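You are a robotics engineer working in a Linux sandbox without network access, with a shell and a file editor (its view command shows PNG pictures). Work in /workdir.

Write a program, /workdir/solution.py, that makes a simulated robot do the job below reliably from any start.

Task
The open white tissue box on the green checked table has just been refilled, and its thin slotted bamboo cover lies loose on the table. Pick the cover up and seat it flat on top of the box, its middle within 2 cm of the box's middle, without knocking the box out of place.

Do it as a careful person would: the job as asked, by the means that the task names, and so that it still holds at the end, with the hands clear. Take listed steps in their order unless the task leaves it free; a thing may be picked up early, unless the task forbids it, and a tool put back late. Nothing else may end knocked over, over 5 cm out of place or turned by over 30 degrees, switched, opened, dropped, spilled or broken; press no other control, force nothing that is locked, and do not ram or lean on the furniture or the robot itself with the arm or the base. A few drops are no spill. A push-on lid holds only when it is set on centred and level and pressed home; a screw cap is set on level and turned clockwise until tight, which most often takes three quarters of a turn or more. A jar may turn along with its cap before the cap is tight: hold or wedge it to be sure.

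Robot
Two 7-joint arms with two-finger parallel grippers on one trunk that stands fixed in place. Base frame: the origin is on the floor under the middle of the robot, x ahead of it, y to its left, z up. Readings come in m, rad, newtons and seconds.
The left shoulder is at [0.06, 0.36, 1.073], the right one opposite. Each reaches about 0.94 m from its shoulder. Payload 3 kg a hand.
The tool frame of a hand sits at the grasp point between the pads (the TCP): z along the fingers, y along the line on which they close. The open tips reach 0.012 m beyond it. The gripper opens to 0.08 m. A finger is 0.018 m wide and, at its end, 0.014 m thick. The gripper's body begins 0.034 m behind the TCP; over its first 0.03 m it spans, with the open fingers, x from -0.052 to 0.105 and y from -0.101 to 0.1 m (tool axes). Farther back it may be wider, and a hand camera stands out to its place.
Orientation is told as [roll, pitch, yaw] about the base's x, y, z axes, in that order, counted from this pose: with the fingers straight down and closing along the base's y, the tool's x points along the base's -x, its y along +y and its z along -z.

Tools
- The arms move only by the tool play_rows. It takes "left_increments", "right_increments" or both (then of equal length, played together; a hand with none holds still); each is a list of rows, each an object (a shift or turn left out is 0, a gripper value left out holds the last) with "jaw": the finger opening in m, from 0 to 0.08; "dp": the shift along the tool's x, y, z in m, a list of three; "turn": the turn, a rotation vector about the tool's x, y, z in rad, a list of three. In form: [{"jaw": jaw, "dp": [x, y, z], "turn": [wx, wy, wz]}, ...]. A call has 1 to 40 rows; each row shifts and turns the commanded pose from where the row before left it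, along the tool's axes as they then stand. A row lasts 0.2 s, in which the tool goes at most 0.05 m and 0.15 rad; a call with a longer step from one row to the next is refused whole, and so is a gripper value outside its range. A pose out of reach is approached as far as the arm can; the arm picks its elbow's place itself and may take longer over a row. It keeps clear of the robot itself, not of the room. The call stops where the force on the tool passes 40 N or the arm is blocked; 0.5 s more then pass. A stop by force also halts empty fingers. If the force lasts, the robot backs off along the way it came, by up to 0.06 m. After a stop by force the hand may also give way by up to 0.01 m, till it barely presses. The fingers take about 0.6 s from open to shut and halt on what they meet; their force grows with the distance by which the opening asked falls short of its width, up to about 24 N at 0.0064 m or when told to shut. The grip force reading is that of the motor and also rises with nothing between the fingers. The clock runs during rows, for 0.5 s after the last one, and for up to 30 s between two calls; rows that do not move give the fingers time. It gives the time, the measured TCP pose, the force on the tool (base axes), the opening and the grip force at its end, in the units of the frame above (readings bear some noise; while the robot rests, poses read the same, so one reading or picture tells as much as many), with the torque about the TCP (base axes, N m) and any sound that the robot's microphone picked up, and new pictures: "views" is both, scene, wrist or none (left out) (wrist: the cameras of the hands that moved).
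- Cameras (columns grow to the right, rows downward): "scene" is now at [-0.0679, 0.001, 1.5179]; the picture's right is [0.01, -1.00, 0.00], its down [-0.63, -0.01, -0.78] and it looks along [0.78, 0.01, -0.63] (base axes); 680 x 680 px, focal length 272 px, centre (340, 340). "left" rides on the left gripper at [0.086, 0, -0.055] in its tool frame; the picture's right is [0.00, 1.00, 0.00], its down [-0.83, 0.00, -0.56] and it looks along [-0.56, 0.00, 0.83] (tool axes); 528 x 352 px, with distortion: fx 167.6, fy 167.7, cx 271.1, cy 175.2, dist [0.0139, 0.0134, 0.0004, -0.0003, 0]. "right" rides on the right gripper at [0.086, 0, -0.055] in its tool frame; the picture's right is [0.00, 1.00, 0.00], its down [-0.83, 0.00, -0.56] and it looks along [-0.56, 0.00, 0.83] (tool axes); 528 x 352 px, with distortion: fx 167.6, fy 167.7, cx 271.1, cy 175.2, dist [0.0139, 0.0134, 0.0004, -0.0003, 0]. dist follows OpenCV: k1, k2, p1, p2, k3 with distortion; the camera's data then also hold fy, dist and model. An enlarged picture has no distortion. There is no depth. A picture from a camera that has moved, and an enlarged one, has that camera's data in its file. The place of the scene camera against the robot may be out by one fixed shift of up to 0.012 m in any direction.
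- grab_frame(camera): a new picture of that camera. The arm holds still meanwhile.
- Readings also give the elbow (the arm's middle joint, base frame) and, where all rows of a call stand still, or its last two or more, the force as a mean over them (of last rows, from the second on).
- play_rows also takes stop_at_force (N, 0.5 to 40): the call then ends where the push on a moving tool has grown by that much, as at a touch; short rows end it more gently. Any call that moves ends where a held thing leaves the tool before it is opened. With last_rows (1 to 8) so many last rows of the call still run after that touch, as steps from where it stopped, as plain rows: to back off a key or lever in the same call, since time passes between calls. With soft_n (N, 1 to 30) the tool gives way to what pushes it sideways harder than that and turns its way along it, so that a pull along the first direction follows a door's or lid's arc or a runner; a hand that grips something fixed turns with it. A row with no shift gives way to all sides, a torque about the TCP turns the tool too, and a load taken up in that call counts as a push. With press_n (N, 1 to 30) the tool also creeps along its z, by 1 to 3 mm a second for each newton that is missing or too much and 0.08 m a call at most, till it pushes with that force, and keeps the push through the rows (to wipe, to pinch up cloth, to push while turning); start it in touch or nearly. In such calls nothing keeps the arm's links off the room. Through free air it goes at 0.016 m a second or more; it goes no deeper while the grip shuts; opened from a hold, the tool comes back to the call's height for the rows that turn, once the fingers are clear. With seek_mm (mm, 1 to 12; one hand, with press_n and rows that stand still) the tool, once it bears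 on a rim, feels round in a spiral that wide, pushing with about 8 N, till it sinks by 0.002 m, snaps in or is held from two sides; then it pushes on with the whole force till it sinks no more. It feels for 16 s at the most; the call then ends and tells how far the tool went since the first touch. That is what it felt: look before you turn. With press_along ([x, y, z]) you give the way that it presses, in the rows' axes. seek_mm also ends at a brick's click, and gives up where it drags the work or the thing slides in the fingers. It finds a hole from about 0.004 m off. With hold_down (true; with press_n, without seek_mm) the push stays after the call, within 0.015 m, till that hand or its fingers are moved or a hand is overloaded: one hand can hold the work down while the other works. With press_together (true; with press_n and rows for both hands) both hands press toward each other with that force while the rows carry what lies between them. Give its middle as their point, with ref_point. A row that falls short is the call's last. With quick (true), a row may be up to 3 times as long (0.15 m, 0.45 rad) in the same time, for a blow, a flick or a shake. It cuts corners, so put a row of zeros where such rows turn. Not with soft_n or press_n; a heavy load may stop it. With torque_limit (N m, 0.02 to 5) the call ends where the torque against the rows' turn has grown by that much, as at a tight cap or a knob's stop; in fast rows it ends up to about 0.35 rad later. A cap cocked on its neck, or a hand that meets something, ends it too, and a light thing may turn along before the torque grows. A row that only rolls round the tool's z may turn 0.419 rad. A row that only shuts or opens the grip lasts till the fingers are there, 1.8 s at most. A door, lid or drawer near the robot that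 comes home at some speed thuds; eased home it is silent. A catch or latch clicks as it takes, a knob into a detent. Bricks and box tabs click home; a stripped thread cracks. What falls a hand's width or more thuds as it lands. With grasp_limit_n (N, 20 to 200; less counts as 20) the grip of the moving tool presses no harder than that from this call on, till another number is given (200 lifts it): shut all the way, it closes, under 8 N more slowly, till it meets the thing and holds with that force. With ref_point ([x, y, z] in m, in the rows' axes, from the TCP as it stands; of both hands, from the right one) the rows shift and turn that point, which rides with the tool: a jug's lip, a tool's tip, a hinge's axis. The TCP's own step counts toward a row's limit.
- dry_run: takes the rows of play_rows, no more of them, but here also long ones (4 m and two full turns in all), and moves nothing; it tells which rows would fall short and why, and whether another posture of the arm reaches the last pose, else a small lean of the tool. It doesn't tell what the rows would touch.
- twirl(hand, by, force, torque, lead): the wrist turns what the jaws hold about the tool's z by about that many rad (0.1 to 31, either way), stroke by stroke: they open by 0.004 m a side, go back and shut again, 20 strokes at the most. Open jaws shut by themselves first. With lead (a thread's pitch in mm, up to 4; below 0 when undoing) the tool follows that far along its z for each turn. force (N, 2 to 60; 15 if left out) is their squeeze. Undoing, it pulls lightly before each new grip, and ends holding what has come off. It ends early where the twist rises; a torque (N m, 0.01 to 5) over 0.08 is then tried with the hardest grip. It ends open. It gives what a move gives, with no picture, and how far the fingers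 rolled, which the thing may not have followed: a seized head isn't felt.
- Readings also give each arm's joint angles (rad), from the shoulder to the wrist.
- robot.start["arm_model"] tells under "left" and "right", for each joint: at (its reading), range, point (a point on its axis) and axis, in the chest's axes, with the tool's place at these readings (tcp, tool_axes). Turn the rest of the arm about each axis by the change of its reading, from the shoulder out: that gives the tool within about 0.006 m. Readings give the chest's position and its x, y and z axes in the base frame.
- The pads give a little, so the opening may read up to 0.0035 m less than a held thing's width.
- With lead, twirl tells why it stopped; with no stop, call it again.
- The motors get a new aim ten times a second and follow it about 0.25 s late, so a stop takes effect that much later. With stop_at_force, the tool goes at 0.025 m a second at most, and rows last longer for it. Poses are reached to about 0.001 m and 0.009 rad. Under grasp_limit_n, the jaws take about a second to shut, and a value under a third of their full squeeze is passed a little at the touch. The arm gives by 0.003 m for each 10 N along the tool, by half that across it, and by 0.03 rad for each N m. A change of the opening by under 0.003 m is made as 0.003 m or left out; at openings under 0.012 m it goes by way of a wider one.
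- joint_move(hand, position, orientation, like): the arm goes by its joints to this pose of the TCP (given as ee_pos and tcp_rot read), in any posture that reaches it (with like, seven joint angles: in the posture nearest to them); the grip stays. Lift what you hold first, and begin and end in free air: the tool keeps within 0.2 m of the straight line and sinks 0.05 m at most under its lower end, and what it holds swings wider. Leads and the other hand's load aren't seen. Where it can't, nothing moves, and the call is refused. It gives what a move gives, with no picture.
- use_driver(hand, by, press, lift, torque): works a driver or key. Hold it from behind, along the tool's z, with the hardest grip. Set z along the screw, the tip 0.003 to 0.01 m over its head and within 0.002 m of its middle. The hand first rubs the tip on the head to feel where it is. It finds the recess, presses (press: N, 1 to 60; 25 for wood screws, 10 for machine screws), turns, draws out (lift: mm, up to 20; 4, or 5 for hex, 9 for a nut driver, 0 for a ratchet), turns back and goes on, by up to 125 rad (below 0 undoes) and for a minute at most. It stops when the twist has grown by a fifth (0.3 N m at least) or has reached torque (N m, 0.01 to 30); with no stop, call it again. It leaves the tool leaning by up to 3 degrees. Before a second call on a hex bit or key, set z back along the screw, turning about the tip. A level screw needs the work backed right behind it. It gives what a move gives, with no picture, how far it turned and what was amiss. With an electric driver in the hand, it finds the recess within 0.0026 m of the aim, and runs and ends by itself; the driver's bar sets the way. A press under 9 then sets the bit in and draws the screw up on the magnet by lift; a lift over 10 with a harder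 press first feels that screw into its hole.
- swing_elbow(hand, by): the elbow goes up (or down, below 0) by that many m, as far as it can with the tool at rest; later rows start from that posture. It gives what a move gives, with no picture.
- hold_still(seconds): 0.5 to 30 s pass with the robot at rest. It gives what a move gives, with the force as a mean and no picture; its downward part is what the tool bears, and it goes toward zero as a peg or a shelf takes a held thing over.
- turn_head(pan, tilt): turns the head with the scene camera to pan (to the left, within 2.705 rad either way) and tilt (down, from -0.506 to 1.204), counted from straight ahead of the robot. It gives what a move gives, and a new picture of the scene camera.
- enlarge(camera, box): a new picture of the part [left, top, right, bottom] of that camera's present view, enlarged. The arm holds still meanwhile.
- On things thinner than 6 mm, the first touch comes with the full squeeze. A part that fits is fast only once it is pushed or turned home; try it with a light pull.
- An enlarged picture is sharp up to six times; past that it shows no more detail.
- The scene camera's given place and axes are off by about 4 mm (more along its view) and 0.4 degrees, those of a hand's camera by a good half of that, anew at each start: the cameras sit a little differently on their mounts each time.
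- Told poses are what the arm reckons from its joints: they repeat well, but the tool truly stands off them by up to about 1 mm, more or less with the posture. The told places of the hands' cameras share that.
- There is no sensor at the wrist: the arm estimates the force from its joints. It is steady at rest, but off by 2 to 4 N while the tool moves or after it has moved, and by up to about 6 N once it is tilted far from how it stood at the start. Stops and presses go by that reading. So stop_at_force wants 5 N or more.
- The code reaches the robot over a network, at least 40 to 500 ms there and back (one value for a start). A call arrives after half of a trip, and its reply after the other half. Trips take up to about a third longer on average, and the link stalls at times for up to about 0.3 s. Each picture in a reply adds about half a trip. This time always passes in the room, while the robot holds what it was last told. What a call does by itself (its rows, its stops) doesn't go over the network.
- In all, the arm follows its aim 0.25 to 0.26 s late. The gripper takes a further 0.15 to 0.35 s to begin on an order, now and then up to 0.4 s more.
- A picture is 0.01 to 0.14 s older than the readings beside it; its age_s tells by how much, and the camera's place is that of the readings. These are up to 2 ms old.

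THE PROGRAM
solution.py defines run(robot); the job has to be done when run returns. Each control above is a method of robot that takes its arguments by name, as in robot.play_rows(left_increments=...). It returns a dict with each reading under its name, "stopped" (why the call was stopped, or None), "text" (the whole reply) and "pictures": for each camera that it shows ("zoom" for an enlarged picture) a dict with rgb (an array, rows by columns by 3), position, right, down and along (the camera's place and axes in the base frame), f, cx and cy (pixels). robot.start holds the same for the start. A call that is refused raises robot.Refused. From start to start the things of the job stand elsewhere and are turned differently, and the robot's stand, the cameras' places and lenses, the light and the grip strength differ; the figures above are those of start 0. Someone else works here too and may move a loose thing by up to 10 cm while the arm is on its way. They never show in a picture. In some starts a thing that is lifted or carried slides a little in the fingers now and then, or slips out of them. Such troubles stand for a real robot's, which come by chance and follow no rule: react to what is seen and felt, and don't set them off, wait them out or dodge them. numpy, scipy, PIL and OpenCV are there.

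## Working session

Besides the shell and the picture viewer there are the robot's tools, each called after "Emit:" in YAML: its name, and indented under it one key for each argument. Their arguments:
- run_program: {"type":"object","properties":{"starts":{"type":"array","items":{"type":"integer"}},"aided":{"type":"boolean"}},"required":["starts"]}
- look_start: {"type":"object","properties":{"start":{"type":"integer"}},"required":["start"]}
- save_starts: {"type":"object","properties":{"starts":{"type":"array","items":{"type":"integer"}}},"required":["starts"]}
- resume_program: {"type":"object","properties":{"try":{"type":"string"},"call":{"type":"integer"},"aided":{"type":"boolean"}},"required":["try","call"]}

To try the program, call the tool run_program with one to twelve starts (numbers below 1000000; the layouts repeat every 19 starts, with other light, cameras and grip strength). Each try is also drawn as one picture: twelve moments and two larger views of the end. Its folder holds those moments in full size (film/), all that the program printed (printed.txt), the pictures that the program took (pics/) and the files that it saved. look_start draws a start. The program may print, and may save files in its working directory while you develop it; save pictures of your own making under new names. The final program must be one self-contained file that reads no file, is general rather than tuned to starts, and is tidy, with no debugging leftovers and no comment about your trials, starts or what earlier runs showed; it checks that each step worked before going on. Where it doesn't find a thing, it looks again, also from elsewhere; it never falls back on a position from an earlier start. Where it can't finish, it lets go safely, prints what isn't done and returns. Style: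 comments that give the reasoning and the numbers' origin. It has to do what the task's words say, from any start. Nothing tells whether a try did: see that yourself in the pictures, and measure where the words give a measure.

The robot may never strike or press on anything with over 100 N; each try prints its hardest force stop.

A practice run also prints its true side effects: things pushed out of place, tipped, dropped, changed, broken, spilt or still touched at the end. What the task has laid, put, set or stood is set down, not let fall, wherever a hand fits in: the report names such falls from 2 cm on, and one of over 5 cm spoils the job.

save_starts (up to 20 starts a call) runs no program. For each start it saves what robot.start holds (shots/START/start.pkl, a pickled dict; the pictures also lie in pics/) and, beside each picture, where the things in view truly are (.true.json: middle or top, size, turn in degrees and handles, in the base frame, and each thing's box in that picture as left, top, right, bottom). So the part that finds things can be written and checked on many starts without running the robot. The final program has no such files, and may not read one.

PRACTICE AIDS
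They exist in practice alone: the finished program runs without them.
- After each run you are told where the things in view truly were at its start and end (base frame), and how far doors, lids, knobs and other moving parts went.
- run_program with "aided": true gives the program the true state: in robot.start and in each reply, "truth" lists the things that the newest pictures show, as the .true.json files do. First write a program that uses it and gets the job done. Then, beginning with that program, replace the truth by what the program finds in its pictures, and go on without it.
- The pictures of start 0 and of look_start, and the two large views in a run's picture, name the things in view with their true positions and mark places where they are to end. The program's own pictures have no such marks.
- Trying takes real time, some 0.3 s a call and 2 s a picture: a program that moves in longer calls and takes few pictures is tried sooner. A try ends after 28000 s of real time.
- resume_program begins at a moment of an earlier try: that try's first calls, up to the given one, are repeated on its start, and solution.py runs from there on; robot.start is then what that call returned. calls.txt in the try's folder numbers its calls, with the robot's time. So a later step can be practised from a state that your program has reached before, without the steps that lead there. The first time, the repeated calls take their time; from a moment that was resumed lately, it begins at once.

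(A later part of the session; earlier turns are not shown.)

Emit:
run_program:
  starts: [38,39,40,41,42,43,44,45,46,47,48,49]

```text
start 38: the program ran to its end; ended at 58 s after 34 calls; force stops 0; side effects: none; picture: runs/020_start38/film.png
truly, at the start (base frame, m): bamboo tissue box cover middle [0.604, 0.25, 0.754], turned -45.0 degrees; tissue box middle [0.865, 0.031, 0.812], turned -50.0 degrees; leather handbag middle [0.518, 0.489, 0.837], turned 52.0 degrees; menu cover middle [0.766, 0.659, 0.774], turned to -0.0 degrees (shut 0.0, open 175.0); menu book middle [0.762, 0.657, 0.762], turned -60.0 degrees
truly, at the end (base frame, m): bamboo tissue box cover middle [0.866, 0.027, 0.879], turned -51.0 degrees; tissue box middle [0.865, 0.031, 0.812], turned -50.0 degrees
truly, parts that move: menu cover turns from 0 (shut) to 175 (open) degrees: -0 at the start, -0 to -0 on the way, -0 at the end; wipe pack lid turns from 0 (shut) to 150 (open) degrees: -0 at the start, -0 to -0 on the way, -0 at the end
Done: the cover lies flat on the box, 3 mm off its middle.

start 39: the program ran to its end; ended at 97 s after 46 calls; force stops 0; side effects: none; picture: runs/020_start39/film.png
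truly, at the start (base frame, m): bamboo tissue box cover middle [0.701, 0.296, 0.754], turned -45.0 degrees; tissue box middle [0.877, 0.034, 0.812], turned 40.0 degrees; leather handbag middle [0.554, 0.454, 0.837], turned 52.0 degrees
truly, at the end (base frame, m): bamboo tissue box cover middle [0.872, 0.035, 0.879], turned -140.0 degrees; tissue box middle [0.877, 0.034, 0.812], turned 40.0 degrees
truly, parts that move: wipe pack lid turns from 0 (shut) to 150 (open) degrees: -0 at the start, -0 to -0 on the way, -0 at the end; menu cover turns from 0 (shut) to 175 (open) degrees: -0 at the start, -0 to -0 on the way, -0 at the end
Done: the cover lies flat on the box, 5 mm off its middle.

start 40: the program ran to its end; ended at 272 s after 123 calls; force stops 0; side effects: none; picture: runs/020_start40/film.png
truly, at the start (base frame, m): bamboo tissue box cover middle [0.645, 0.256, 0.754], turned -45.0 degrees; tissue box middle [0.924, -0.079, 0.812], turned -49.0 degrees; leather handbag middle [0.518, 0.489, 0.837], turned 52.0 degrees
truly, at the end (base frame, m): bamboo tissue box cover middle [0.918, -0.08, 0.879], turned -50.0 degrees; tissue box middle [0.924, -0.079, 0.812], turned -49.0 degrees; leather handbag middle [0.518, 0.489, 0.837], turned 52.0 degrees
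truly, parts that move: wipe pack lid turns from 0 (shut) to 150 (open) degrees: -0 at the start, -0 to -0 on the way, -0 at the end; menu cover turns from 0 (shut) to 175 (open) degrees: -0 at the start, -0 to -0 on the way, -0 at the end
Setback: a move of the right arm ended early (stopped in row 5 (right hand): the held thing left the tool; the commanded pose is now the measured one).
Setback: a move of the right arm ended early (stopped in row 5 (right hand): the held thing left the tool; the commanded pose is now the measured one).
Setback: a move of the right arm ended early (stopped in row 5 (right hand): the held thing left the tool; the commanded pose is now the measured one).
Setback: the cover is no longer where it was.
Done: the cover lies flat on the box, 3 mm off its middle.

start 41: the program ran to its end; ended at 104 s after 54 calls; force stops 0; side effects: none; picture: runs/020_start41/film.png
truly, at the start (base frame, m): bamboo tissue box cover middle [0.633, 0.285, 0.754], turned -45.0 degrees; tissue box middle [0.846, 0.026, 0.812], turned -45.0 degrees; leather handbag middle [0.483, 0.525, 0.837], turned 52.0 degrees
truly, at the end (base frame, m): bamboo tissue box cover middle [0.846, 0.028, 0.879], turned 135.0 degrees; tissue box middle [0.846, 0.026, 0.812], turned -45.0 degrees
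truly, parts that move: wipe pack lid turns from 0 (shut) to 150 (open) degrees: -0 at the start, -0 to -0 on the way, -0 at the end; menu cover turns from 0 (shut) to 175 (open) degrees: -0 at the start, -0 to -0 on the way, -0 at the end
Setback: a move of the left arm ended early (stopped in row 5 (left hand): the held thing left the tool; the commanded pose is now the measured one).
Done: the cover lies flat on the box, 3 mm off its middle.

start 42: the program ran to its end; ended at 56 s after 34 calls; force stops 0; side effects: none; picture: runs/020_start42/film.png
truly, at the start (base frame, m): bamboo tissue box cover middle [0.838, 0.226, 0.754], turned -45.0 degrees; tissue box middle [0.724, 0.122, 0.812], turned -36.0 degrees; leather handbag middle [0.518, 0.489, 0.837], turned 52.0 degrees
truly, at the end (base frame, m): bamboo tissue box cover middle [0.725, 0.124, 0.879], turned -36.0 degrees; tissue box middle [0.724, 0.122, 0.812], turned -36.0 degrees
truly, parts that move: wipe pack lid turns from 0 (shut) to 150 (open) degrees: -0 at the start, -0 to -0 on the way, -0 at the end; menu cover turns from 0 (shut) to 175 (open) degrees: -0 at the start, -0 to -0 on the way, -0 at the end
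Done: the cover lies flat on the box, 1 mm off its middle.

start 43: the program ran to its end; ended at 134 s after 75 calls; force stops 0; side effects: none; picture: runs/020_start43/film.png
truly, at the start (base frame, m): bamboo tissue box cover middle [0.675, 0.298, 0.754], turned -45.0 degrees; tissue box middle [0.774, 0.059, 0.812], turned 127.0 degrees; leather handbag middle [0.483, 0.524, 0.837], turned 52.0 degrees
truly, at the end (base frame, m): bamboo tissue box cover middle [0.775, 0.059, 0.879], turned -53.0 degrees; tissue box middle [0.774, 0.059, 0.812], turned 127.0 degrees
truly, parts that move: wipe pack lid turns from 0 (shut) to 150 (open) degrees: -0 at the start, -0 to -0 on the way, -0 at the end; menu cover turns from 0 (shut) to 175 (open) degrees: -0 at the start, -0 to -0 on the way, -0 at the end
Setback: a move of the left arm ended early (stopped in row 3 (left hand): the held thing left the tool; the commanded pose is now the measured one).
Setback: a move of the left arm ended early (stopped in row 5 (left hand): the held thing left the tool; the commanded pose is now the measured one).
Done: the cover lies flat on the box, 2 mm off its middle.

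start 44: the program ran to its end; ended at 66 s after 34 calls; force stops 0; side effects: none; picture: runs/020_start44/film.png
truly, at the start (base frame, m): bamboo tissue box cover middle [0.654, 0.298, 0.754], turned -45.0 degrees; tissue box middle [0.85, 0.074, 0.812], turned 41.0 degrees; leather handbag middle [0.518, 0.489, 0.837], turned 52.0 degrees
truly, at the end (base frame, m): bamboo tissue box cover middle [0.848, 0.074, 0.879], turned -139.0 degrees; tissue box middle [0.85, 0.074, 0.812], turned 41.0 degrees
truly, parts that move: wipe pack lid turns from 0 (shut) to 150 (open) degrees: -0 at the start, -0 to -0 on the way, -0 at the end; menu cover turns from 0 (shut) to 175 (open) degrees: -0 at the start, -0 to -0 on the way, -0 at the end
Done: the cover lies flat on the box, 3 mm off its middle.

start 45: the program ran to its end; ended at 55 s after 34 calls; force stops 0; side effects: none; picture: runs/020_start45/film.png
truly, at the start (base frame, m): bamboo tissue box cover middle [0.846, 0.212, 0.754], turned -45.0 degrees; tissue box middle [0.747, 0.089, 0.812], turned 144.0 degrees; leather handbag middle [0.483, 0.525, 0.837], turned 52.0 degrees
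truly, at the end (base frame, m): bamboo tissue box cover middle [0.747, 0.09, 0.879], turned -36.0 degrees; tissue box middle [0.747, 0.089, 0.812], turned 144.0 degrees
truly, parts that move: wipe pack lid turns from 0 (shut) to 150 (open) degrees: -0 at the start, -0 to -0 on the way, -0 at the end
Done: the cover lies flat on the box, 1 mm off its middle.

start 46: the program ran to its end; ended at 82 s after 46 calls; force stops 0; side effects: none; picture: runs/020_start46/film.png
truly, at the start (base frame, m): bamboo tissue box cover middle [0.691, 0.271, 0.754], turned -45.0 degrees; tissue box middle [0.801, 0.024, 0.812], turned -45.0 degrees; leather handbag middle [0.483, 0.525, 0.837], turned 52.0 degrees
truly, at the end (base frame, m): bamboo tissue box cover middle [0.799, 0.024, 0.879], turned -46.0 degrees; tissue box middle [0.801, 0.024, 0.812], turned -45.0 degrees
truly, parts that move: wipe pack lid turns from 0 (shut) to 150 (open) degrees: -0 at the start, -0 to -0 on the way, -0 at the end
Setback: the cover is no longer where it was.
Done: the cover lies flat on the box, 3 mm off its middle.

start 47: the program ran to its end; ended at 116 s after 54 calls; force stops 0; side effects: none; picture: runs/020_start47/film.png
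truly, at the start (base frame, m): bamboo tissue box cover middle [0.754, 0.293, 0.754], turned -45.0 degrees; tissue box middle [0.844, 0.005, 0.812], turned -43.0 degrees; leather handbag middle [0.518, 0.489, 0.837], turned 52.0 degrees
truly, at the end (base frame, m): bamboo tissue box cover middle [0.845, 0.006, 0.879], turned 137.0 degrees; tissue box middle [0.844, 0.005, 0.812], turned -43.0 degrees
truly, parts that move: wipe pack lid turns from 0 (shut) to 150 (open) degrees: -0 at the start, -0 to -0 on the way, -0 at the end; menu cover turns from 0 (shut) to 175 (open) degrees: -0 at the start, -0 to -0 on the way, -0 at the end
Setback: a move of the left arm ended early (stopped in row 5 (left hand): the held thing left the tool; the commanded pose is now the measured one).
Done: the cover lies flat on the box, 3 mm off its middle.

start 48: the program ran to its end; ended at 54 s after 34 calls; force stops 0; side effects: none; picture: runs/020_start48/film.png
truly, at the start (base frame, m): bamboo tissue box cover middle [0.821, 0.309, 0.754], turned -45.0 degrees; tissue box middle [0.728, 0.138, 0.812], turned -22.0 degrees; leather handbag middle [0.483, 0.524, 0.837], turned 52.0 degrees
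truly, at the end (base frame, m): bamboo tissue box cover middle [0.727, 0.138, 0.879], turned -22.0 degrees; tissue box middle [0.728, 0.138, 0.812], turned -22.0 degrees
truly, parts that move: wipe pack lid turns from 0 (shut) to 150 (open) degrees: -0 at the start, -0 to -0 on the way, -0 at the end; menu cover turns from 0 (shut) to 175 (open) degrees: -0 at the start, -0 to -0 on the way, -0 at the end
Done: the cover lies flat on the box, 1 mm off its middle.

start 49: the program ran to its end; ended at 74 s after 35 calls; force stops 0; side effects: none; picture: runs/020_start49/film.png
truly, at the start (base frame, m): bamboo tissue box cover middle [0.894, 0.201, 0.754], turned -45.0 degrees; tissue box middle [0.839, -0.01, 0.812], turned -45.0 degrees; leather handbag middle [0.518, 0.489, 0.837], turned 52.0 degrees
truly, at the end (base frame, m): bamboo tissue box cover middle [0.843, -0.009, 0.879], turned -46.0 degrees; tissue box middle [0.839, -0.01, 0.812], turned -45.0 degrees
truly, parts that move: wipe pack lid turns from 0 (shut) to 150 (open) degrees: -0 at the start, -0 to -0 on the way, -0 at the end; menu cover turns from 0 (shut) to 175 (open) degrees: -0 at the start, -0 to -0 on the way, -0 at the end
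Done: the cover lies flat on the box, 6 mm off its middle.
```

```bash
cd /workdir; for d in 39 40; do echo == $d; cut -c1-170 runs/020_start$d/log.txt | grep -v "survey \|stop: stopped in row .* the force\|  v[0-9]"; done; echo; echo lowest supports; grep -h "find_things" runs/020_*/log.txt | awk '{print $10,$19}' | sort -n | head -5; grep -h "     track" runs/020_*/log.txt | awk '{print $NF}' | sort -n | head -12 | tr '\n' ' '; grep -h with_cover_at runs/020_*/log.txt | sort | uniq -c
```

```text
== 39
     track [0.8887 0.0392 0.7500] yaw 40.1 tilt 0.0 0.86
     find_things box [0.8887 0.0392 0.7500] yaw 40.1 tilt 0.0 0.86 cover [0.7125 0.3030 0.7500] yaw 135.1 tilt 0.0 1.00
     track [0.8709 0.0352 0.7500] yaw 39.7 tilt 0.0 0.97
     find_things box [0.8709 0.0352 0.7500] yaw 39.7 tilt 0.0 0.97 cover [0.6968 0.2975 0.7500] yaw 135.0 tilt 0.0 1.00
     transfer left cost 2.6 tip [ 0.01  -0.038] lean -25 off [0. 0.]
     transfer right none
     set_jaws 0.0615 -> 0.062
     track [0.6977 0.2989 0.7500] yaw -45.8 tilt 0.0 0.86
     track [0.6985 0.2973 0.7500] yaw -45.2 tilt 0.0 1.00
     feel 6 N, ended [0.2 0.  3.2] from goal
     track [0.6983 0.2973 0.7500] yaw -45.1 tilt 0.0 0.98
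     set_jaws 0.0000 -> 0.049
     with_cover_at 0.920
     track [0.6988 0.2959 0.9201] yaw -45.1 tilt 0.3 0.98
     track [0.8719 0.0364 0.9052] yaw -140.5 tilt 0.6 0.98
     check_box False [0.8711 0.0353 0.7500] yaw 39.7 tilt 0.0
     feel 5 N, ended [ 0.6 -0.1  9.6] from goal
     set_jaws 0.0595 -> 0.06
     track [0.8883 0.0395 0.7500] yaw 39.8 tilt 0.0 0.87
     find_things box [0.8883 0.0395 0.7500] yaw 39.8 tilt 0.0 0.87 cover [0.8799 0.0331 0.8750] yaw 40.0 tilt 0.0 0.97
     track [0.8735 0.0351 0.7500] yaw 39.6 tilt 0.0 1.00
     find_things box [0.8735 0.0351 0.7500] yaw 39.6 tilt 0.0 1.00 cover [0.8626 0.0309 0.8750] yaw 40.0 tilt 0.0 1.00
     stroke left [0.7817 -0.0365 0.8832] yaw 39.8 tilt 35.0
     set_jaws 0.0600 -> 0.06
     feel 8 N, ended [ 0.4 -0.   0.4] from goal
     track [0.8879 0.0394 0.7500] yaw 39.8 tilt 0.0 0.88
     find_things box [0.8879 0.0394 0.7500] yaw 39.8 tilt 0.0 0.88 cover [0.8861 0.0383 0.8750] yaw 39.5 tilt 0.0 0.97
     track [0.8714 0.0356 0.7500] yaw 39.8 tilt 0.0 1.00
     find_things box [0.8714 0.0356 0.7500] yaw 39.8 tilt 0.0 1.00 cover [0.8668 0.0355 0.8750] yaw 39.6 tilt 0.0 1.00
>>> Done: the cover lies flat on the box, 5 mm off its middle.
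== 40
     track [0.9156 -0.0729 0.7500] yaw 129.8 tilt 0.0 0.93
     find_things box [0.9156 -0.0729 0.7500] yaw 129.8 tilt 0.0 0.93 cover [0.6459 0.2604 0.7500] yaw 134.3 tilt 0.0 1.00
     track [0.9239 -0.0806 0.7500] yaw 130.2 tilt 0.0 0.95
     find_things box [0.9239 -0.0806 0.7500] yaw 130.2 tilt 0.0 0.95 cover [0.6464 0.2540 0.7500] yaw 135.1 tilt 0.0 1.00
     transfer left none
     transfer right none
     transfer left none
     transfer left none
     transfer left none
     transfer left none
     transfer left none
     transfer left none
     transfer left none
     transfer left none
     transfer left none
     drag left cost 42.2 [0.5973 0.2507 0.7700] yaw -11.5 tilt 0.0 -> [0.5173 0.2507 0.7700] yaw -11.5 tilt 0.0
     transfer right none
     transfer right cost 11.9 tip [0.03  0.038] lean -30 off [0.    0.035]
     transfer right cost 10.4 tip [-0.075  0.001] lean 20 off [0.    0.025]
     transfer right cost 10.4 tip [-0.075  0.001] lean 20 off [0.    0.025]
     transfer right cost 10.4 tip [-0.075  0.001] lean 20 off [0.    0.025]
     transfer right none
     drag right cost 27.1 [0.6785 0.1722 0.7714] yaw 40.7 tilt 10.0 -> [0.6385 0.1029 0.7714] yaw 40.7 tilt 10.0
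     set_jaws 0.0000 -> 0.0
     track [0.6431 0.2527 0.7500] yaw 135.1 tilt 0.0 0.86
     feel 6 N, ended [0.3 0.3 6.5] from goal
     track [0.9157 -0.0729 0.7500] yaw 129.7 tilt 0.0 0.92
     find_things box [0.9157 -0.0729 0.7500] yaw 129.7 tilt 0.0 0.92 cover [0.6082 0.1903 0.7500] yaw 132.9 tilt 0.0 1.00
     track [0.9214 -0.0783 0.7500] yaw 129.7 tilt 0.0 0.93
     find_things box [0.9214 -0.0783 0.7500] yaw 129.8 tilt 0.0 0.93 cover [0.6072 0.1875 0.7500] yaw 133.4 tilt 0.0 1.00
     transfer left cost 13.5 tip [-0.03  -0.038] lean 20 off [0.07 0.  ]
     transfer right cost 10.0 tip [-0.075  0.001] lean 20 off [-0.    0.02]
     set_jaws 0.0615 -> 0.0613
     track [0.6066 0.1850 0.7500] yaw -46.1 tilt 0.0 1.00
     track [0.6062 0.1844 0.7500] yaw -45.9 tilt 0.0 0.99
     feel 6 N, ended [0.5 0.7 3.6] from goal
     track [0.6057 0.1835 0.7500] yaw -45.7 tilt 0.0 0.99
     set_jaws 0.0000 -> 0.0494
   stop: stopped in row 5 (right hand): the held thing left the tool; the commanded pose is now the measured one
>>> Setback: a move of the right arm ended early (stopped in row 5 (right hand): the held thing left the tool; the commanded pose is now the measured one).
     track [0.9158 -0.0731 0.7500] yaw 129.8 tilt 0.0 0.92
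     find_things box [0.9158 -0.0731 0.7500] yaw 129.8 tilt 0.0 0.92 cover [0.6072 0.1896 0.7500] yaw 133.2 tilt 0.0 1.00
     track [0.9209 -0.0783 0.7500] yaw 129.4 tilt 0.0 0.92
     find_things box [0.9209 -0.0783 0.7500] yaw 129.4 tilt 0.0 0.92 cover [0.6057 0.1869 0.7500] yaw 133.4 tilt 0.0 1.00
     transfer left cost 13.5 tip [-0.03  -0.038] lean 20 off [0.07 0.  ]
     transfer right cost 10.3 tip [ 0.075 -0.001] lean -20 off [-0.    0.02]
     set_jaws 0.0615 -> 0.0618
     track [0.6117 0.1879 0.7500] yaw 133.7 tilt 0.0 1.00
     track [0.6113 0.1880 0.7500] yaw 133.7 tilt 0.0 1.00
     feel 6 N, ended [1.  0.3 5.4] from goal
     track [0.6111 0.1884 0.7500] yaw 133.7 tilt 0.0 0.99
     set_jaws 0.0000 -> 0.0489
     with_cover_at 0.920
     track [0.6121 0.1879 0.9216] yaw 133.5 tilt 0.1 1.00
   stop: stopped in row 5 (right hand): the held thing left the tool; the commanded pose is now the measured one
>>> Setback: a move of the right arm ended early (stopped in row 5 (right hand): the held thing left the tool; the commanded pose is now the measured one).
     track [0.9159 -0.0730 0.7500] yaw 130.0 tilt 0.0 0.92
     find_things box [0.9159 -0.0730 0.7500] yaw 130.0 tilt 0.0 0.92 cover [0.7089 0.0925 0.7500] yaw 134.1 tilt 0.0 1.00
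     track [0.9225 -0.0782 0.7500] yaw 130.0 tilt 0.0 0.92
     find_things box [0.9225 -0.0782 0.7500] yaw 130.0 tilt 0.0 0.92 cover [0.7108 0.0883 0.7500] yaw 134.7 tilt 0.0 0.99
     transfer left cost 13.5 tip [-0.03  -0.038] lean 20 off [ 0.07 -0.  ]
     transfer right cost 5.4 tip [ 0.075 -0.002] lean -30 off [0. 0.]
     set_jaws 0.0615 -> 0.0613
     track [0.7150 0.0899 0.7500] yaw 134.7 tilt 0.0 1.00
     track [0.7145 0.0901 0.7500] yaw 134.9 tilt 0.0 1.00
     feel 6 N, ended [-0.1  0.8  3. ] from goal
     track [0.7143 0.0902 0.7500] yaw 134.9 tilt 0.0 0.98
     set_jaws 0.0000 -> 0.0494
   stop: stopped in row 5 (right hand): the held thing left the tool; the commanded pose is now the measured one
>>> Setback: a move of the right arm ended early (stopped in row 5 (right hand): the held thing left the tool; the commanded pose is now the measured one).
     track [0.9157 -0.0729 0.7500] yaw 129.9 tilt 0.0 0.92
     find_things box [0.9157 -0.0729 0.7500] yaw 129.9 tilt 0.0 0.92 cover [0.7087 0.0922 0.7500] yaw 134.0 tilt 0.0 1.00
     track [0.9226 -0.0779 0.7500] yaw 130.1 tilt 0.0 0.92
     find_things box [0.9226 -0.0779 0.7500] yaw 130.1 tilt 0.0 0.92 cover [0.7110 0.0881 0.7500] yaw 134.7 tilt 0.0 0.99
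     transfer left cost 13.5 tip [-0.03  -0.038] lean 20 off [ 0.07 -0.  ]
     transfer right cost 7.4 tip [ 0.075 -0.002] lean -30 off [0. 0.]
     set_jaws 0.0615 -> 0.061
     track [0.7149 0.0893 0.7500] yaw 134.9 tilt 0.0 1.00
     track [0.6826 0.0773 0.7500] yaw 134.6 tilt 0.0 0.22
>>> Setback: the cover is no longer where it was.
     track [0.9158 -0.0729 0.7500] yaw 130.0 tilt 0.0 0.91
     find_things box [0.9158 -0.0729 0.7500] yaw 130.0 tilt 0.0 0.91 cover [0.6826 0.1822 0.7500] yaw 133.8 tilt 0.0 0.99
     track [0.9223 -0.0781 0.7500] yaw 130.3 tilt 0.0 0.92
     find_things box [0.9223 -0.0781 0.7500] yaw 130.3 tilt 0.0 0.92 cover [0.6837 0.1785 0.7500] yaw 134.4 tilt 0.0 0.99
     transfer left cost 13.5 tip [-0.03  -0.038] lean 20 off [ 0.07 -0.  ]
     transfer right cost 5.3 tip [ 0.075 -0.002] lean -30 off [0. 0.]
     set_jaws 0.0615 -> 0.061
     track [0.6872 0.1801 0.7500] yaw 134.8 tilt 0.0 0.96
     track [0.6870 0.1804 0.7500] yaw 134.7 tilt 0.0 1.00
     feel 6 N, ended [0.  0.9 3.1] from goal
     track [0.6871 0.1805 0.7500] yaw 134.8 tilt 0.0 0.98
     set_jaws 0.0000 -> 0.0494
     with_cover_at 0.920
     track [0.6873 0.1799 0.9203] yaw 134.7 tilt 0.8 0.98
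     track [0.9210 -0.0777 0.8976] yaw 129.8 tilt 3.5 0.99
     check_box False [0.9208 -0.0785 0.7500] yaw 130.0 tilt 0.0
     feel 5 N, ended [ 0.3 -0.   6.1] from goal
     set_jaws 0.0595 -> 0.0599
     track [0.9154 -0.0730 0.7500] yaw 129.8 tilt 0.0 0.93
     find_things box [0.9155 -0.0731 0.7500] yaw 129.6 tilt 0.0 0.93 cover [0.9122 -0.0749 0.8750] yaw 128.0 tilt 0.0 0.95
     track [0.9175 -0.0805 0.8755] yaw 130.7 tilt 0.3 0.91
     track [0.9227 -0.0781 0.7500] yaw 129.9 tilt 0.0 0.98
     find_things box [0.9227 -0.0781 0.7500] yaw 129.9 tilt 0.0 0.98 cover [0.9177 -0.0803 0.8750] yaw 130.6 tilt 0.0 0.92
>>> Done: the cover lies flat on the box, 3 mm off its middle.

lowest supports
0.79 0.99
0.79 1.00
0.80 0.99
0.83 0.98
0.86 1.00
0.22 0.59 0.67 0.79 0.79 0.80 0.81 0.83 0.84 0.86 0.86 0.86      14      with_cover_at 0.920
```

Emit:
run_program:
  starts: [50,51,52,53,54,55,56,59,68,61,64,78]

```text
start 50: the program ran to its end; ended at 73 s after 35 calls; force stops 0; side effects: none; picture: runs/021_start50/film.png
truly, at the start (base frame, m): bamboo tissue box cover middle [0.681, 0.162, 0.754], turned -45.0 degrees; tissue box middle [0.886, 0.066, 0.812], turned 51.0 degrees; leather handbag middle [0.554, 0.454, 0.837], turned 52.0 degrees
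truly, at the end (base frame, m): bamboo tissue box cover middle [0.887, 0.065, 0.879], turned 51.0 degrees; tissue box middle [0.886, 0.066, 0.812], turned 51.0 degrees
truly, parts that move: wipe pack lid turns from 0 (shut) to 150 (open) degrees: -0 at the start, -0 to -0 on the way, -0 at the end; menu cover turns from 0 (shut) to 175 (open) degrees: -0 at the start, -0 to -0 on the way, -0 at the end
Done: the cover lies flat on the box, 2 mm off its middle.

start 51: the program ran to its end; ended at 92 s after 54 calls; force stops 0; side effects: none; picture: runs/021_start51/film.png
truly, at the start (base frame, m): bamboo tissue box cover middle [0.639, 0.268, 0.754], turned -45.0 degrees; tissue box middle [0.853, 0.066, 0.812], turned 123.0 degrees; leather handbag middle [0.554, 0.524, 0.837], turned 52.0 degrees
truly, at the end (base frame, m): bamboo tissue box cover middle [0.856, 0.066, 0.879], turned -57.0 degrees; tissue box middle [0.853, 0.066, 0.812], turned 123.0 degrees
truly, parts that move: wipe pack lid turns from 0 (shut) to 150 (open) degrees: -0 at the start, -0 to -0 on the way, -0 at the end
Setback: a move of the left arm ended early (stopped in row 4 (left hand): the held thing left the tool; the commanded pose is now the measured one).
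Done: the cover lies flat on the box, 3 mm off its middle.

start 52: the program ran to its end; ended at 90 s after 46 calls; force stops 0; side effects: none; picture: runs/021_start52/film.png
truly, at the start (base frame, m): bamboo tissue box cover middle [0.766, 0.291, 0.754], turned -45.0 degrees; tissue box middle [0.88, -0.008, 0.812], turned 5.0 degrees; leather handbag middle [0.483, 0.524, 0.837], turned 52.0 degrees
truly, at the end (base frame, m): bamboo tissue box cover middle [0.885, -0.008, 0.879], turned -175.0 degrees; tissue box middle [0.88, -0.008, 0.812], turned 5.0 degrees
truly, parts that move: wipe pack lid turns from 0 (shut) to 150 (open) degrees: -0 at the start, -0 to -0 on the way, -0 at the end
Setback: the cover is no longer where it was.
Done: the cover lies flat on the box, 4 mm off its middle.

start 53: the program ran to its end; ended at 61 s after 36 calls; force stops 0; side effects: none; picture: runs/021_start53/film.png
truly, at the start (base frame, m): bamboo tissue box cover middle [0.564, 0.297, 0.754], turned -45.0 degrees; tissue box middle [0.762, 0.1, 0.812], turned -54.0 degrees; leather handbag middle [0.483, 0.525, 0.837], turned 52.0 degrees
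truly, at the end (base frame, m): bamboo tissue box cover middle [0.764, 0.101, 0.879], turned -55.0 degrees; tissue box middle [0.762, 0.1, 0.812], turned -54.0 degrees
truly, parts that move: wipe pack lid turns from 0 (shut) to 150 (open) degrees: -0 at the start, -0 to -0 on the way, -0 at the end
Done: the cover lies flat on the box, 5 mm off its middle.

start 54: the program ran to its end; ended at 136 s after 68 calls; force stops 0; side effects: none; picture: runs/021_start54/film.png
truly, at the start (base frame, m): bamboo tissue box cover middle [0.697, 0.27, 0.754], turned -45.0 degrees; tissue box middle [0.877, 0.094, 0.812], turned 36.0 degrees; leather handbag middle [0.554, 0.454, 0.837], turned 52.0 degrees
truly, at the end (base frame, m): bamboo tissue box cover middle [0.876, 0.092, 0.879], turned -144.0 degrees; tissue box middle [0.877, 0.094, 0.812], turned 36.0 degrees
truly, parts that move: wipe pack lid turns from 0 (shut) to 150 (open) degrees: -0 at the start, -0 to -0 on the way, -0 at the end; menu cover turns from 0 (shut) to 175 (open) degrees: -0 at the start, -0 to -0 on the way, -0 at the end
Setback: a move of the left arm ended early (stopped in row 6 (left hand): the held thing left the tool; the commanded pose is now the measured one).
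Setback: the cover is no longer where it was.
Done: the cover lies flat on the box, 3 mm off its middle.

start 55: the program ran to its end; ended at 62 s after 34 calls; force stops 0; side effects: none; picture: runs/021_start55/film.png
truly, at the start (base frame, m): bamboo tissue box cover middle [0.646, 0.168, 0.754], turned -45.0 degrees; tissue box middle [0.868, 0.002, 0.812], turned 145.0 degrees; leather handbag middle [0.518, 0.489, 0.837], turned 52.0 degrees
truly, at the end (base frame, m): bamboo tissue box cover middle [0.868, 0.002, 0.879], turned -35.0 degrees; tissue box middle [0.868, 0.002, 0.812], turned 145.0 degrees
truly, parts that move: wipe pack lid turns from 0 (shut) to 150 (open) degrees: -0 at the start, -0 to -0 on the way, -0 at the end
Done: the cover lies flat on the box, 2 mm off its middle.

start 56: the program ran to its end; ended at 97 s after 47 calls; force stops 0; side effects: none; picture: runs/021_start56/film.png
truly, at the start (base frame, m): bamboo tissue box cover middle [0.714, 0.19, 0.754], turned -45.0 degrees; tissue box middle [0.868, -0.051, 0.812], turned -45.0 degrees; leather handbag middle [0.554, 0.454, 0.837], turned 52.0 degrees
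truly, at the end (base frame, m): bamboo tissue box cover middle [0.864, -0.05, 0.879], turned 135.0 degrees; tissue box middle [0.868, -0.051, 0.812], turned -45.0 degrees
truly, parts that move: wipe pack lid turns from 0 (shut) to 150 (open) degrees: -0 at the start, -0 to -0 on the way, -0 at the end; menu cover turns from 0 (shut) to 175 (open) degrees: -0 at the start, -0 to -0 on the way, -0 at the end
Setback: the cover is no longer where it was.
Done: the cover lies flat on the box, 3 mm off its middle.

start 59: the program ran to its end; ended at 100 s after 48 calls; force stops 0; side effects: none; picture: runs/021_start59/film.png
truly, at the start (base frame, m): bamboo tissue box cover middle [0.645, 0.256, 0.754], turned -45.0 degrees; tissue box middle [0.924, -0.079, 0.812], turned -49.0 degrees; leather handbag middle [0.518, 0.489, 0.837], turned 52.0 degrees
truly, at the end (base frame, m): bamboo tissue box cover middle [0.92, -0.082, 0.879], turned -50.0 degrees; tissue box middle [0.924, -0.079, 0.812], turned -49.0 degrees; leather handbag middle [0.518, 0.489, 0.837], turned 52.0 degrees
truly, parts that move: wipe pack lid turns from 0 (shut) to 150 (open) degrees: -0 at the start, -0 to -0 on the way, -0 at the end
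Done: the cover lies flat on the box, 5 mm off its middle.

start 68: the program ran to its end; ended at 97 s after 46 calls; force stops 0; side effects: none; picture: runs/021_start68/film.png
truly, at the start (base frame, m): bamboo tissue box cover middle [0.894, 0.201, 0.754], turned -45.0 degrees; tissue box middle [0.839, -0.01, 0.812], turned -45.0 degrees; leather handbag middle [0.518, 0.489, 0.837], turned 52.0 degrees
truly, at the end (base frame, m): bamboo tissue box cover middle [0.84, -0.005, 0.879], turned -45.0 degrees; tissue box middle [0.839, -0.01, 0.812], turned -45.0 degrees
truly, parts that move: wipe pack lid turns from 0 (shut) to 150 (open) degrees: -0 at the start, -0 to -0 on the way, -0 at the end; menu cover turns from 0 (shut) to 175 (open) degrees: -0 at the start, -0 to -0 on the way, -0 at the end
Setback: the cover is no longer where it was.
Done: the cover lies flat on the box, 4 mm off its middle.

start 61: the program ran to its end; ended at 53 s after 34 calls; force stops 0; side effects: none; picture: runs/021_start61/film.png
truly, at the start (base frame, m): bamboo tissue box cover middle [0.838, 0.226, 0.754], turned -45.0 degrees; tissue box middle [0.724, 0.122, 0.812], turned -36.0 degrees; leather handbag middle [0.518, 0.489, 0.837], turned 52.0 degrees
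truly, at the end (base frame, m): bamboo tissue box cover middle [0.724, 0.12, 0.879], turned -36.0 degrees; tissue box middle [0.724, 0.122, 0.812], turned -36.0 degrees
truly, parts that move: wipe pack lid turns from 0 (shut) to 150 (open) degrees: -0 at the start, -0 to -0 on the way, -0 at the end; menu cover turns from 0 (shut) to 175 (open) degrees: -0 at the start, -0 to -0 on the way, -0 at the end
Done: the cover lies flat on the box, 1 mm off its middle.

start 64: the program ran to its end; ended at 159 s after 85 calls; force stops 0; side effects: none; picture: runs/021_start64/film.png
truly, at the start (base frame, m): bamboo tissue box cover middle [0.846, 0.212, 0.754], turned -45.0 degrees; tissue box middle [0.747, 0.089, 0.812], turned 144.0 degrees; leather handbag middle [0.483, 0.525, 0.837], turned 52.0 degrees
truly, at the end (base frame, m): bamboo tissue box cover middle [0.748, 0.093, 0.879], turned -36.0 degrees; tissue box middle [0.747, 0.089, 0.812], turned 144.0 degrees
truly, parts that move: wipe pack lid turns from 0 (shut) to 150 (open) degrees: -0 at the start, -0 to -0 on the way, -0 at the end; menu cover turns from 0 (shut) to 175 (open) degrees: -0 at the start, -0 to -0 on the way, -0 at the end
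Setback: the cover is no longer where it was.
Setback: a move of the left arm ended early (stopped in row 5 (left hand): the held thing left the tool; the commanded pose is now the measured one).
Setback: a move of the left arm ended early (stopped in row 5 (left hand): the held thing left the tool; the commanded pose is now the measured one).
Done: the cover lies flat on the box, 3 mm off its middle.

start 78: the program ran to its end; ended at 98 s after 46 calls; force stops 0; side effects: none; picture: runs/021_start78/film.png
truly, at the start (base frame, m): bamboo tissue box cover middle [0.646, 0.255, 0.754], turned -45.0 degrees; tissue box middle [0.923, -0.079, 0.812], turned -49.0 degrees; leather handbag middle [0.518, 0.489, 0.837], turned 52.0 degrees
truly, at the end (base frame, m): bamboo tissue box cover middle [0.921, -0.08, 0.879], turned 130.0 degrees; tissue box middle [0.923, -0.079, 0.812], turned -49.0 degrees
truly, parts that move: wipe pack lid turns from 0 (shut) to 150 (open) degrees: -0 at the start, -0 to -0 on the way, -0 at the end
Done: the cover lies flat on the box, 3 mm off its middle.
```

```bash
cd /workdir && cat build.sh && wc -l src/*.py && cat src/a_head.py src/b_arm.py
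```

```text
#!/bin/sh
cd /workdir; cat src/a_head.py src/b_arm.py src/c_see.py src/d_plan.py src/e_job.py "$@" > solution.py; python3 -m py_compile solution.py && rm -rf __pycache__
  102 src/a_head.py
  205 src/b_arm.py
  409 src/c_see.py
  171 src/d_plan.py
  297 src/e_job.py
   28 src/z_drop.py
   11 src/z_exp.py
   15 src/z_grip.py
    3 src/z_resume.py
   41 src/z_spy.py
   44 src/z_truth.py
 1326 total
"""Pick up the slotted bamboo cover and seat it on the open tissue box.

The cover is wider than the gripper opens, so it is taken by one of its two
long rails: one finger in the slot, the other at the outer edge. The box may
stand beyond the reach of an upright hand, so the hand leans along the slot,
which keeps both fingertips level. Where even that falls short, the cover is
set on the rim a little early and slid home with the fingertips.

Poses are 4 x 4 matrices in the base frame. The cover and the box have their
origin in the middle of their underside, x along their length and z up.
"""
import functools
import itertools

import cv2
import numpy as np
from scipy import ndimage
from scipy.spatial.transform import Rotation

# The things, in m.
TABLE_Z = 0.75
COVER = np.array([0.200, 0.125, 0.008])
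SLOT = np.array([0.100, 0.026])
BOX = np.array([0.200, 0.125, 0.125])
RIM_Z = TABLE_Z + BOX[2]
RAIL = (COVER[1] - SLOT[1]) / 2
RAIL_MIDDLE = (COVER[1] + SLOT[1]) / 4
END_MIDDLE = (COVER[0] + SLOT[0]) / 4

# The hand, from the robot's description.
TIP = 0.012                 # the fingertips beyond the TCP
FINGER_WIDTH = 0.018
FINGER_THICKNESS = 0.014
# This opening has the inner finger in the middle of the slot, 6 mm from either side.
RAIL_OPENING = RAIL + SLOT[1] - FINGER_THICKNESS
FINGERS_DOWN = np.diag([-1.0, 1.0, -1.0, 1.0])


class Setback(Exception):
    """A step did not work out; the job starts again from a fresh look."""


# ------------------------------------------------------------------ poses

def pose(position=(0, 0, 0), yaw=0.0, pitch=0.0, roll=0.0):
    result = np.eye(4)
    result[:3, :3] = Rotation.from_euler('xyz', [roll, pitch, yaw]).as_matrix()
    result[:3, 3] = position
    return result


def shifted(poses, offset):
    result = np.array(poses)
    result[..., :3, 3] += offset
    return result


def raised(poses, height):
    return shifted(poses, (0, 0, height))


def placed(poses, points):
    """Points (m, 3) of a body as they lie at one pose or at each of many."""
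    return points @ np.swapaxes(poses[..., :3, :3], -1, -2) + poses[..., None, :3, 3]


def unit(vectors):
    return vectors / (np.linalg.norm(vectors, axis=-1, keepdims=True) + 1e-12)


def wrap(angle, period=2 * np.pi):
    return (angle + period / 2) % period - period / 2


def heading(poses):
    """The turn about the vertical, read from the y axis, which leaning leaves level."""
    return np.arctan2(-poses[..., 0, 1], poses[..., 1, 1])


def slope(thing):
    return np.arccos(min(1.0, abs(thing[2, 2])))


def distance(a, b):
    return np.linalg.norm(a[:3, 3] - b[:3, 3])


def misfit(a, b):
    """How far apart two poses of the cover or of the box are: level distance and turn."""
    return np.linalg.norm((a - b)[:2, 3]), abs(wrap(heading(a) - heading(b), np.pi))


def grid(*axes):
    return np.array(list(itertools.product(*axes)), float)


def block_distance(points, block, size):
    """Distance from points to a solid block that stands at this pose."""
    local = (points - block[:3, 3]) @ block[:3, :3] - (0, 0, size[2] / 2)
    return np.linalg.norm(np.maximum(np.abs(local) - size / 2, 0), axis=-1)


# ------------------------------------------------------------------ the arm

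# The hand's outline in tool axes, from the robot's description: body and camera.
HAND_POINTS = np.vstack([grid((-0.052, 0, 0.035), np.linspace(-0.101, 0.101, 7), (-0.034, -0.1)),
                         grid((0.105,), (-0.02, 0.02), (-0.034, -0.075))])
FINGER_POINTS = np.vstack([grid((-0.009, 0.009), (-0.045, 0.045), (TIP,)),
                           grid((-0.011, 0.011), (-0.06, 0.06), (-0.02,))])
CAMERA_PLACE = np.array([0.086, 0, -0.055])
CAMERA_SLANT = np.arcsin(0.56)      # the hand's camera looks this far towards the fingers


class Arm:
    """One arm: its readings, its kinematic model and its moves."""

    def __init__(self, robot, side):
        self.robot, self.side = robot, side
        model = {key: np.array(value) for key, value in robot.start['arm_model'][side].items()}
        chest = np.eye(4)
        chest[:3, :3] = np.transpose(robot.start['chest axes'])
        chest[:3, 3] = robot.start['chest position']
        self.zero, self.limits = model['at'], model['range']
        self.points = placed(chest, model['point'])
        self.axes = model['axis'] @ chest[:3, :3].T
        self.axes /= np.linalg.norm(self.axes, axis=1, keepdims=True)
        self.tool = pose(model['tcp'])
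        self.tool[:3, :3] = model['tool_axes'].T
        self.tool = chest @ self.tool
        self.shoulder, elbow, wrist = self.points[[1, 3, 5]]
        self.length = np.linalg.norm(elbow - self.shoulder) + np.linalg.norm(wrist - elbow)
        # The wrist joint circles the tool's axis, this far behind the TCP and at this radius.
        local = (wrist - self.tool[:3, 3]) @ self.tool[:3, :3]
        self.wrist_back, self.wrist_radius = -local[2], np.hypot(*local[:2])
        self.roll_sense = -np.sign(self.axes[6] @ self.tool[:3, 2])
        self.outward = np.sign(self.shoulder[1])
        self.note(robot.start)

    def note(self, reply):
        roll, pitch, yaw = reply[self.side + '_tcp_rot']
        self.pose = pose(reply[self.side + '_ee_pos'], yaw, pitch, roll) @ FINGERS_DOWN
        self.joints = np.array(reply[self.side + '_joint angles'])
        self.opening = reply[self.side + '_width']
        return reply

    def forward(self, joints):
        """Tool poses, joint places and joint axes for rows of joint angles."""
        carried = np.tile(np.eye(4), (len(joints), 1, 1))
        points, axes = [], []
        for point, axis, angle in zip(self.points, self.axes, (joints - self.zero).T):
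            points.append(placed(carried, point[None])[:, 0])
            axes.append(carried[:, :3, :3] @ axis)
            turn = np.tile(np.eye(4), (len(joints), 1, 1))
            turn[:, :3, :3] = Rotation.from_rotvec(np.outer(angle, axis)).as_matrix()
            turn[:, :3, 3] = point - turn[:, :3, :3] @ point
            carried = carried @ turn
        return carried @ self.tool, np.stack(points, 1), np.stack(axes, 1)

    def bearing(self, points):
        offset = points - self.shoulder
        return np.arctan2(offset[..., 1], offset[..., 0])

    def wrist_roll(self, poses):
        """The last joint's angle at these poses, roughly, on the side where it has room."""
        def twist(tool):
            behind = tool[..., :3, 3] - self.wrist_back * tool[..., :3, 2]
            return self.roll_sense * (heading(tool) - self.bearing(behind))
        middle = self.limits[6].mean()
        return middle + wrap(self.zero[6] + twist(poses) - twist(self.tool) - middle)

    def swivel(self, start, goal):
        """The turn about the vertical between two poses, the way round that the wrist allows."""
        wanted = self.roll_sense * (self.wrist_roll(goal) - self.wrist_roll(start))
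        return wanted + wrap(heading(goal) - heading(start) - wanted)

    def solve(self, poses):
        """Joint angles for many poses, and whether each is reached inside the joints' ranges.

        Like the robot, this goes there by the least joint motion, so it ends
        in nearly the posture that the arm will take.
        """
        joints = np.tile(self.joints, (len(poses), 1))
        joints[:, 6] += self.wrist_roll(poses) - self.wrist_roll(self.pose)
        lever = 0.3     # m: weighs turns against shifts
        for _ in range(45):
            tool, points, axes = self.forward(joints)
            turn = Rotation.from_matrix(poses[:, :3, :3] @ tool[:, :3, :3].swapaxes(1, 2))
            error = np.hstack([(poses - tool)[:, :3, 3], lever * turn.as_rotvec()])
            size = np.linalg.norm(error, axis=1)
            error *= (0.04 / np.maximum(size, 0.04))[:, None]
            rates = np.concatenate([np.cross(axes, tool[:, None, :3, 3] - points), lever * axes], 2)
            damped = rates.swapaxes(1, 2) @ rates + 2e-4 * np.eye(6)
            joints += (rates @ np.linalg.solve(damped, error[..., None]))[..., 0]
        room = np.minimum(joints - self.limits[:, 0], self.limits[:, 1] - joints).min(1)
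        return joints, (size < 0.001) & (room > 0.12)

    def spare_reach(self, poses):
        """How much farther the arm could stretch at these poses."""
        axis = poses[..., :3, 2]
        offset = self.shoulder - poses[..., :3, 3] + self.wrist_back * axis
        along = (offset * axis).sum(-1)
        across = np.linalg.norm(offset - along[..., None] * axis, axis=-1)
        return self.length - np.hypot(along, across - self.wrist_radius)

    def within_reach(self, poses, spare=0.012):
        """The poses, drawn towards the shoulder until the arm has this much to spare."""
        for _ in range(6):
            lack = np.maximum(spare - self.spare_reach(poses), 0)
            inward = unit((self.shoulder - poses[..., :3, 3]) * (1, 1, 0))
            poses = shifted(poses, lack[..., None] * inward)
        return poses

    def links(self, joints):
        """Balls that enclose the wrist and the forearm: centres (n, m, 3) and radii (m)."""
        tool, points, axes = self.forward(joints)
        wrist, elbow = points[:, 5], points[:, 3]
        back = axes[:, 4] * np.sign(((elbow - wrist) * axes[:, 4]).sum(1, keepdims=True))
        shell = -self.outward * 0.075 * axes[:, 5]      # the forearm's flat side cheek
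        balls = [(tool[:, :3, 3] - depth * tool[:, :3, 2], 0.055) for depth in (0.13, 0.19, 0.25)]
        balls += [(wrist, 0.06)] + [(wrist + way * back + shell, 0.055) for way in (0, 0.07, 0.14)]
        balls += [(wrist + way * back, 0.07) for way in (0.18, 0.25, 0.32)] + [(elbow, 0.09)]
        centres, radii = zip(*balls)
        return np.stack(centres, 1), np.array(radii)

    def path(self, start, goal, step):
        """Poses from start to goal, one row apart: at most step (m) and 4 * step (rad).

        A leaning hand reaches less far while it swings round, so the way bends inward there.
        """
        swivel = self.swivel(start, goal)
        rest = Rotation.from_matrix((pose(yaw=swivel) @ start)[:3, :3].T @ goal[:3, :3]).as_rotvec()
        turn = abs(swivel) + np.linalg.norm(rest)
        spare = min(0.012, self.spare_reach(start), self.spare_reach(goal))
        for count in itertools.count(int(turn / min(4 * step, 0.14)) + 1):
            parts = np.linspace(0, 1, count + 1)
            poses = np.array([pose(yaw=part * swivel) @ start for part in parts])
            poses[:, :3, :3] = poses[:, :3, :3] @ Rotation.from_rotvec(np.outer(parts, rest)).as_matrix()
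            poses[:, :3, 3] = start[:3, 3] + np.outer(parts, (goal - start)[:3, 3])
            poses = self.within_reach(poses, spare)
            if np.linalg.norm(np.diff(poses[:, :3, 3], axis=0), axis=1).max() <= step:
                return poses

    def play(self, rows, **options):
        """Returns why the rows were stopped, or None."""
        return self.note(self.robot.play_rows(**{self.side + '_increments': rows}, **options))['stopped']

    def follow(self, goals, step, **options):
        """Go through the goals and come to rest, so that pictures and readings agree.

        Returns why the arm did not get there, or None.
        """
        poses = [self.pose]
        for goal in goals:
            poses.extend(self.path(poses[-1], goal, step)[1:])
        poses += [poses[-1]] * 2
        for first in range(0, len(poses) - 1, 40):      # a call takes 40 rows
            part = np.array(poses[first:first + 41])
            rows = [{'dp': change[:3, 3].tolist(),
                     'turn': Rotation.from_matrix(change[:3, :3]).as_rotvec().tolist()}
                    for change in np.linalg.inv(part[:-1]) @ part[1:]]
            stopped = self.play(rows, **options)
            if stopped or distance(self.pose, part[-1]) > 0.008:
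                return stopped or 'it fell short of its goal'
        return None

    def move(self, *goals, step=0.04):
        trouble = self.follow(goals, step)
        if trouble:
            raise Setback(f'a move of the {self.side} arm ended early ({trouble})')

    def feel(self, goal, force):
        """Go slowly towards the goal, and stop at a touch of this force."""
        self.follow([goal], 0.0025, stop_at_force=force)

    def wipe(self, goal, force):
        """Go level to the goal while pressing down with this force."""
        self.follow([goal], 0.008, press_n=force, press_along=(-self.pose[2, :3]).tolist())

    def set_jaws(self, opening):
        self.play([{'jaw': float(opening)}])

    def park(self):
        """High in front of its own shoulder, the arm hides nothing from the scene camera."""
        goal = pose(self.shoulder + (0.38, 0.04 * self.outward, 0.06)) @ FINGERS_DOWN
        if distance(self.pose, goal) > 0.01:
            self.move(goal)
        # Over many moves the elbow creeps sideways, which twists the upper arm.
        if abs(self.joints[2]) > 0.25:
            self.note(self.robot.swing_elbow(hand=self.side, by=0.2))

    def view_pose(self, target, height, aside=0.0):
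        """A hand pose with the camera this high over the target, looking at it from the robot's side.

        The fingers fill the bottom of the picture, so the target is put 13
        degrees above its middle.
        """
        yaw = self.bearing(target) + aside
        camera = target + (-0.2 * np.cos(yaw), -0.2 * np.sin(yaw), height)
        while True:
            x, y, _ = target - camera
            lean = np.arctan2(np.hypot(x, y), height) - CAMERA_SLANT + np.radians(13)
            tool = pose(yaw=np.arctan2(y, x), pitch=-lean) @ FINGERS_DOWN
            tool[:3, 3] = camera - tool[:3, :3] @ CAMERA_PLACE
            if self.spare_reach(tool) > 0.02:
                return tool
            camera = camera + 0.02 * unit((self.shoulder - camera) * (1, 1, 0))
```

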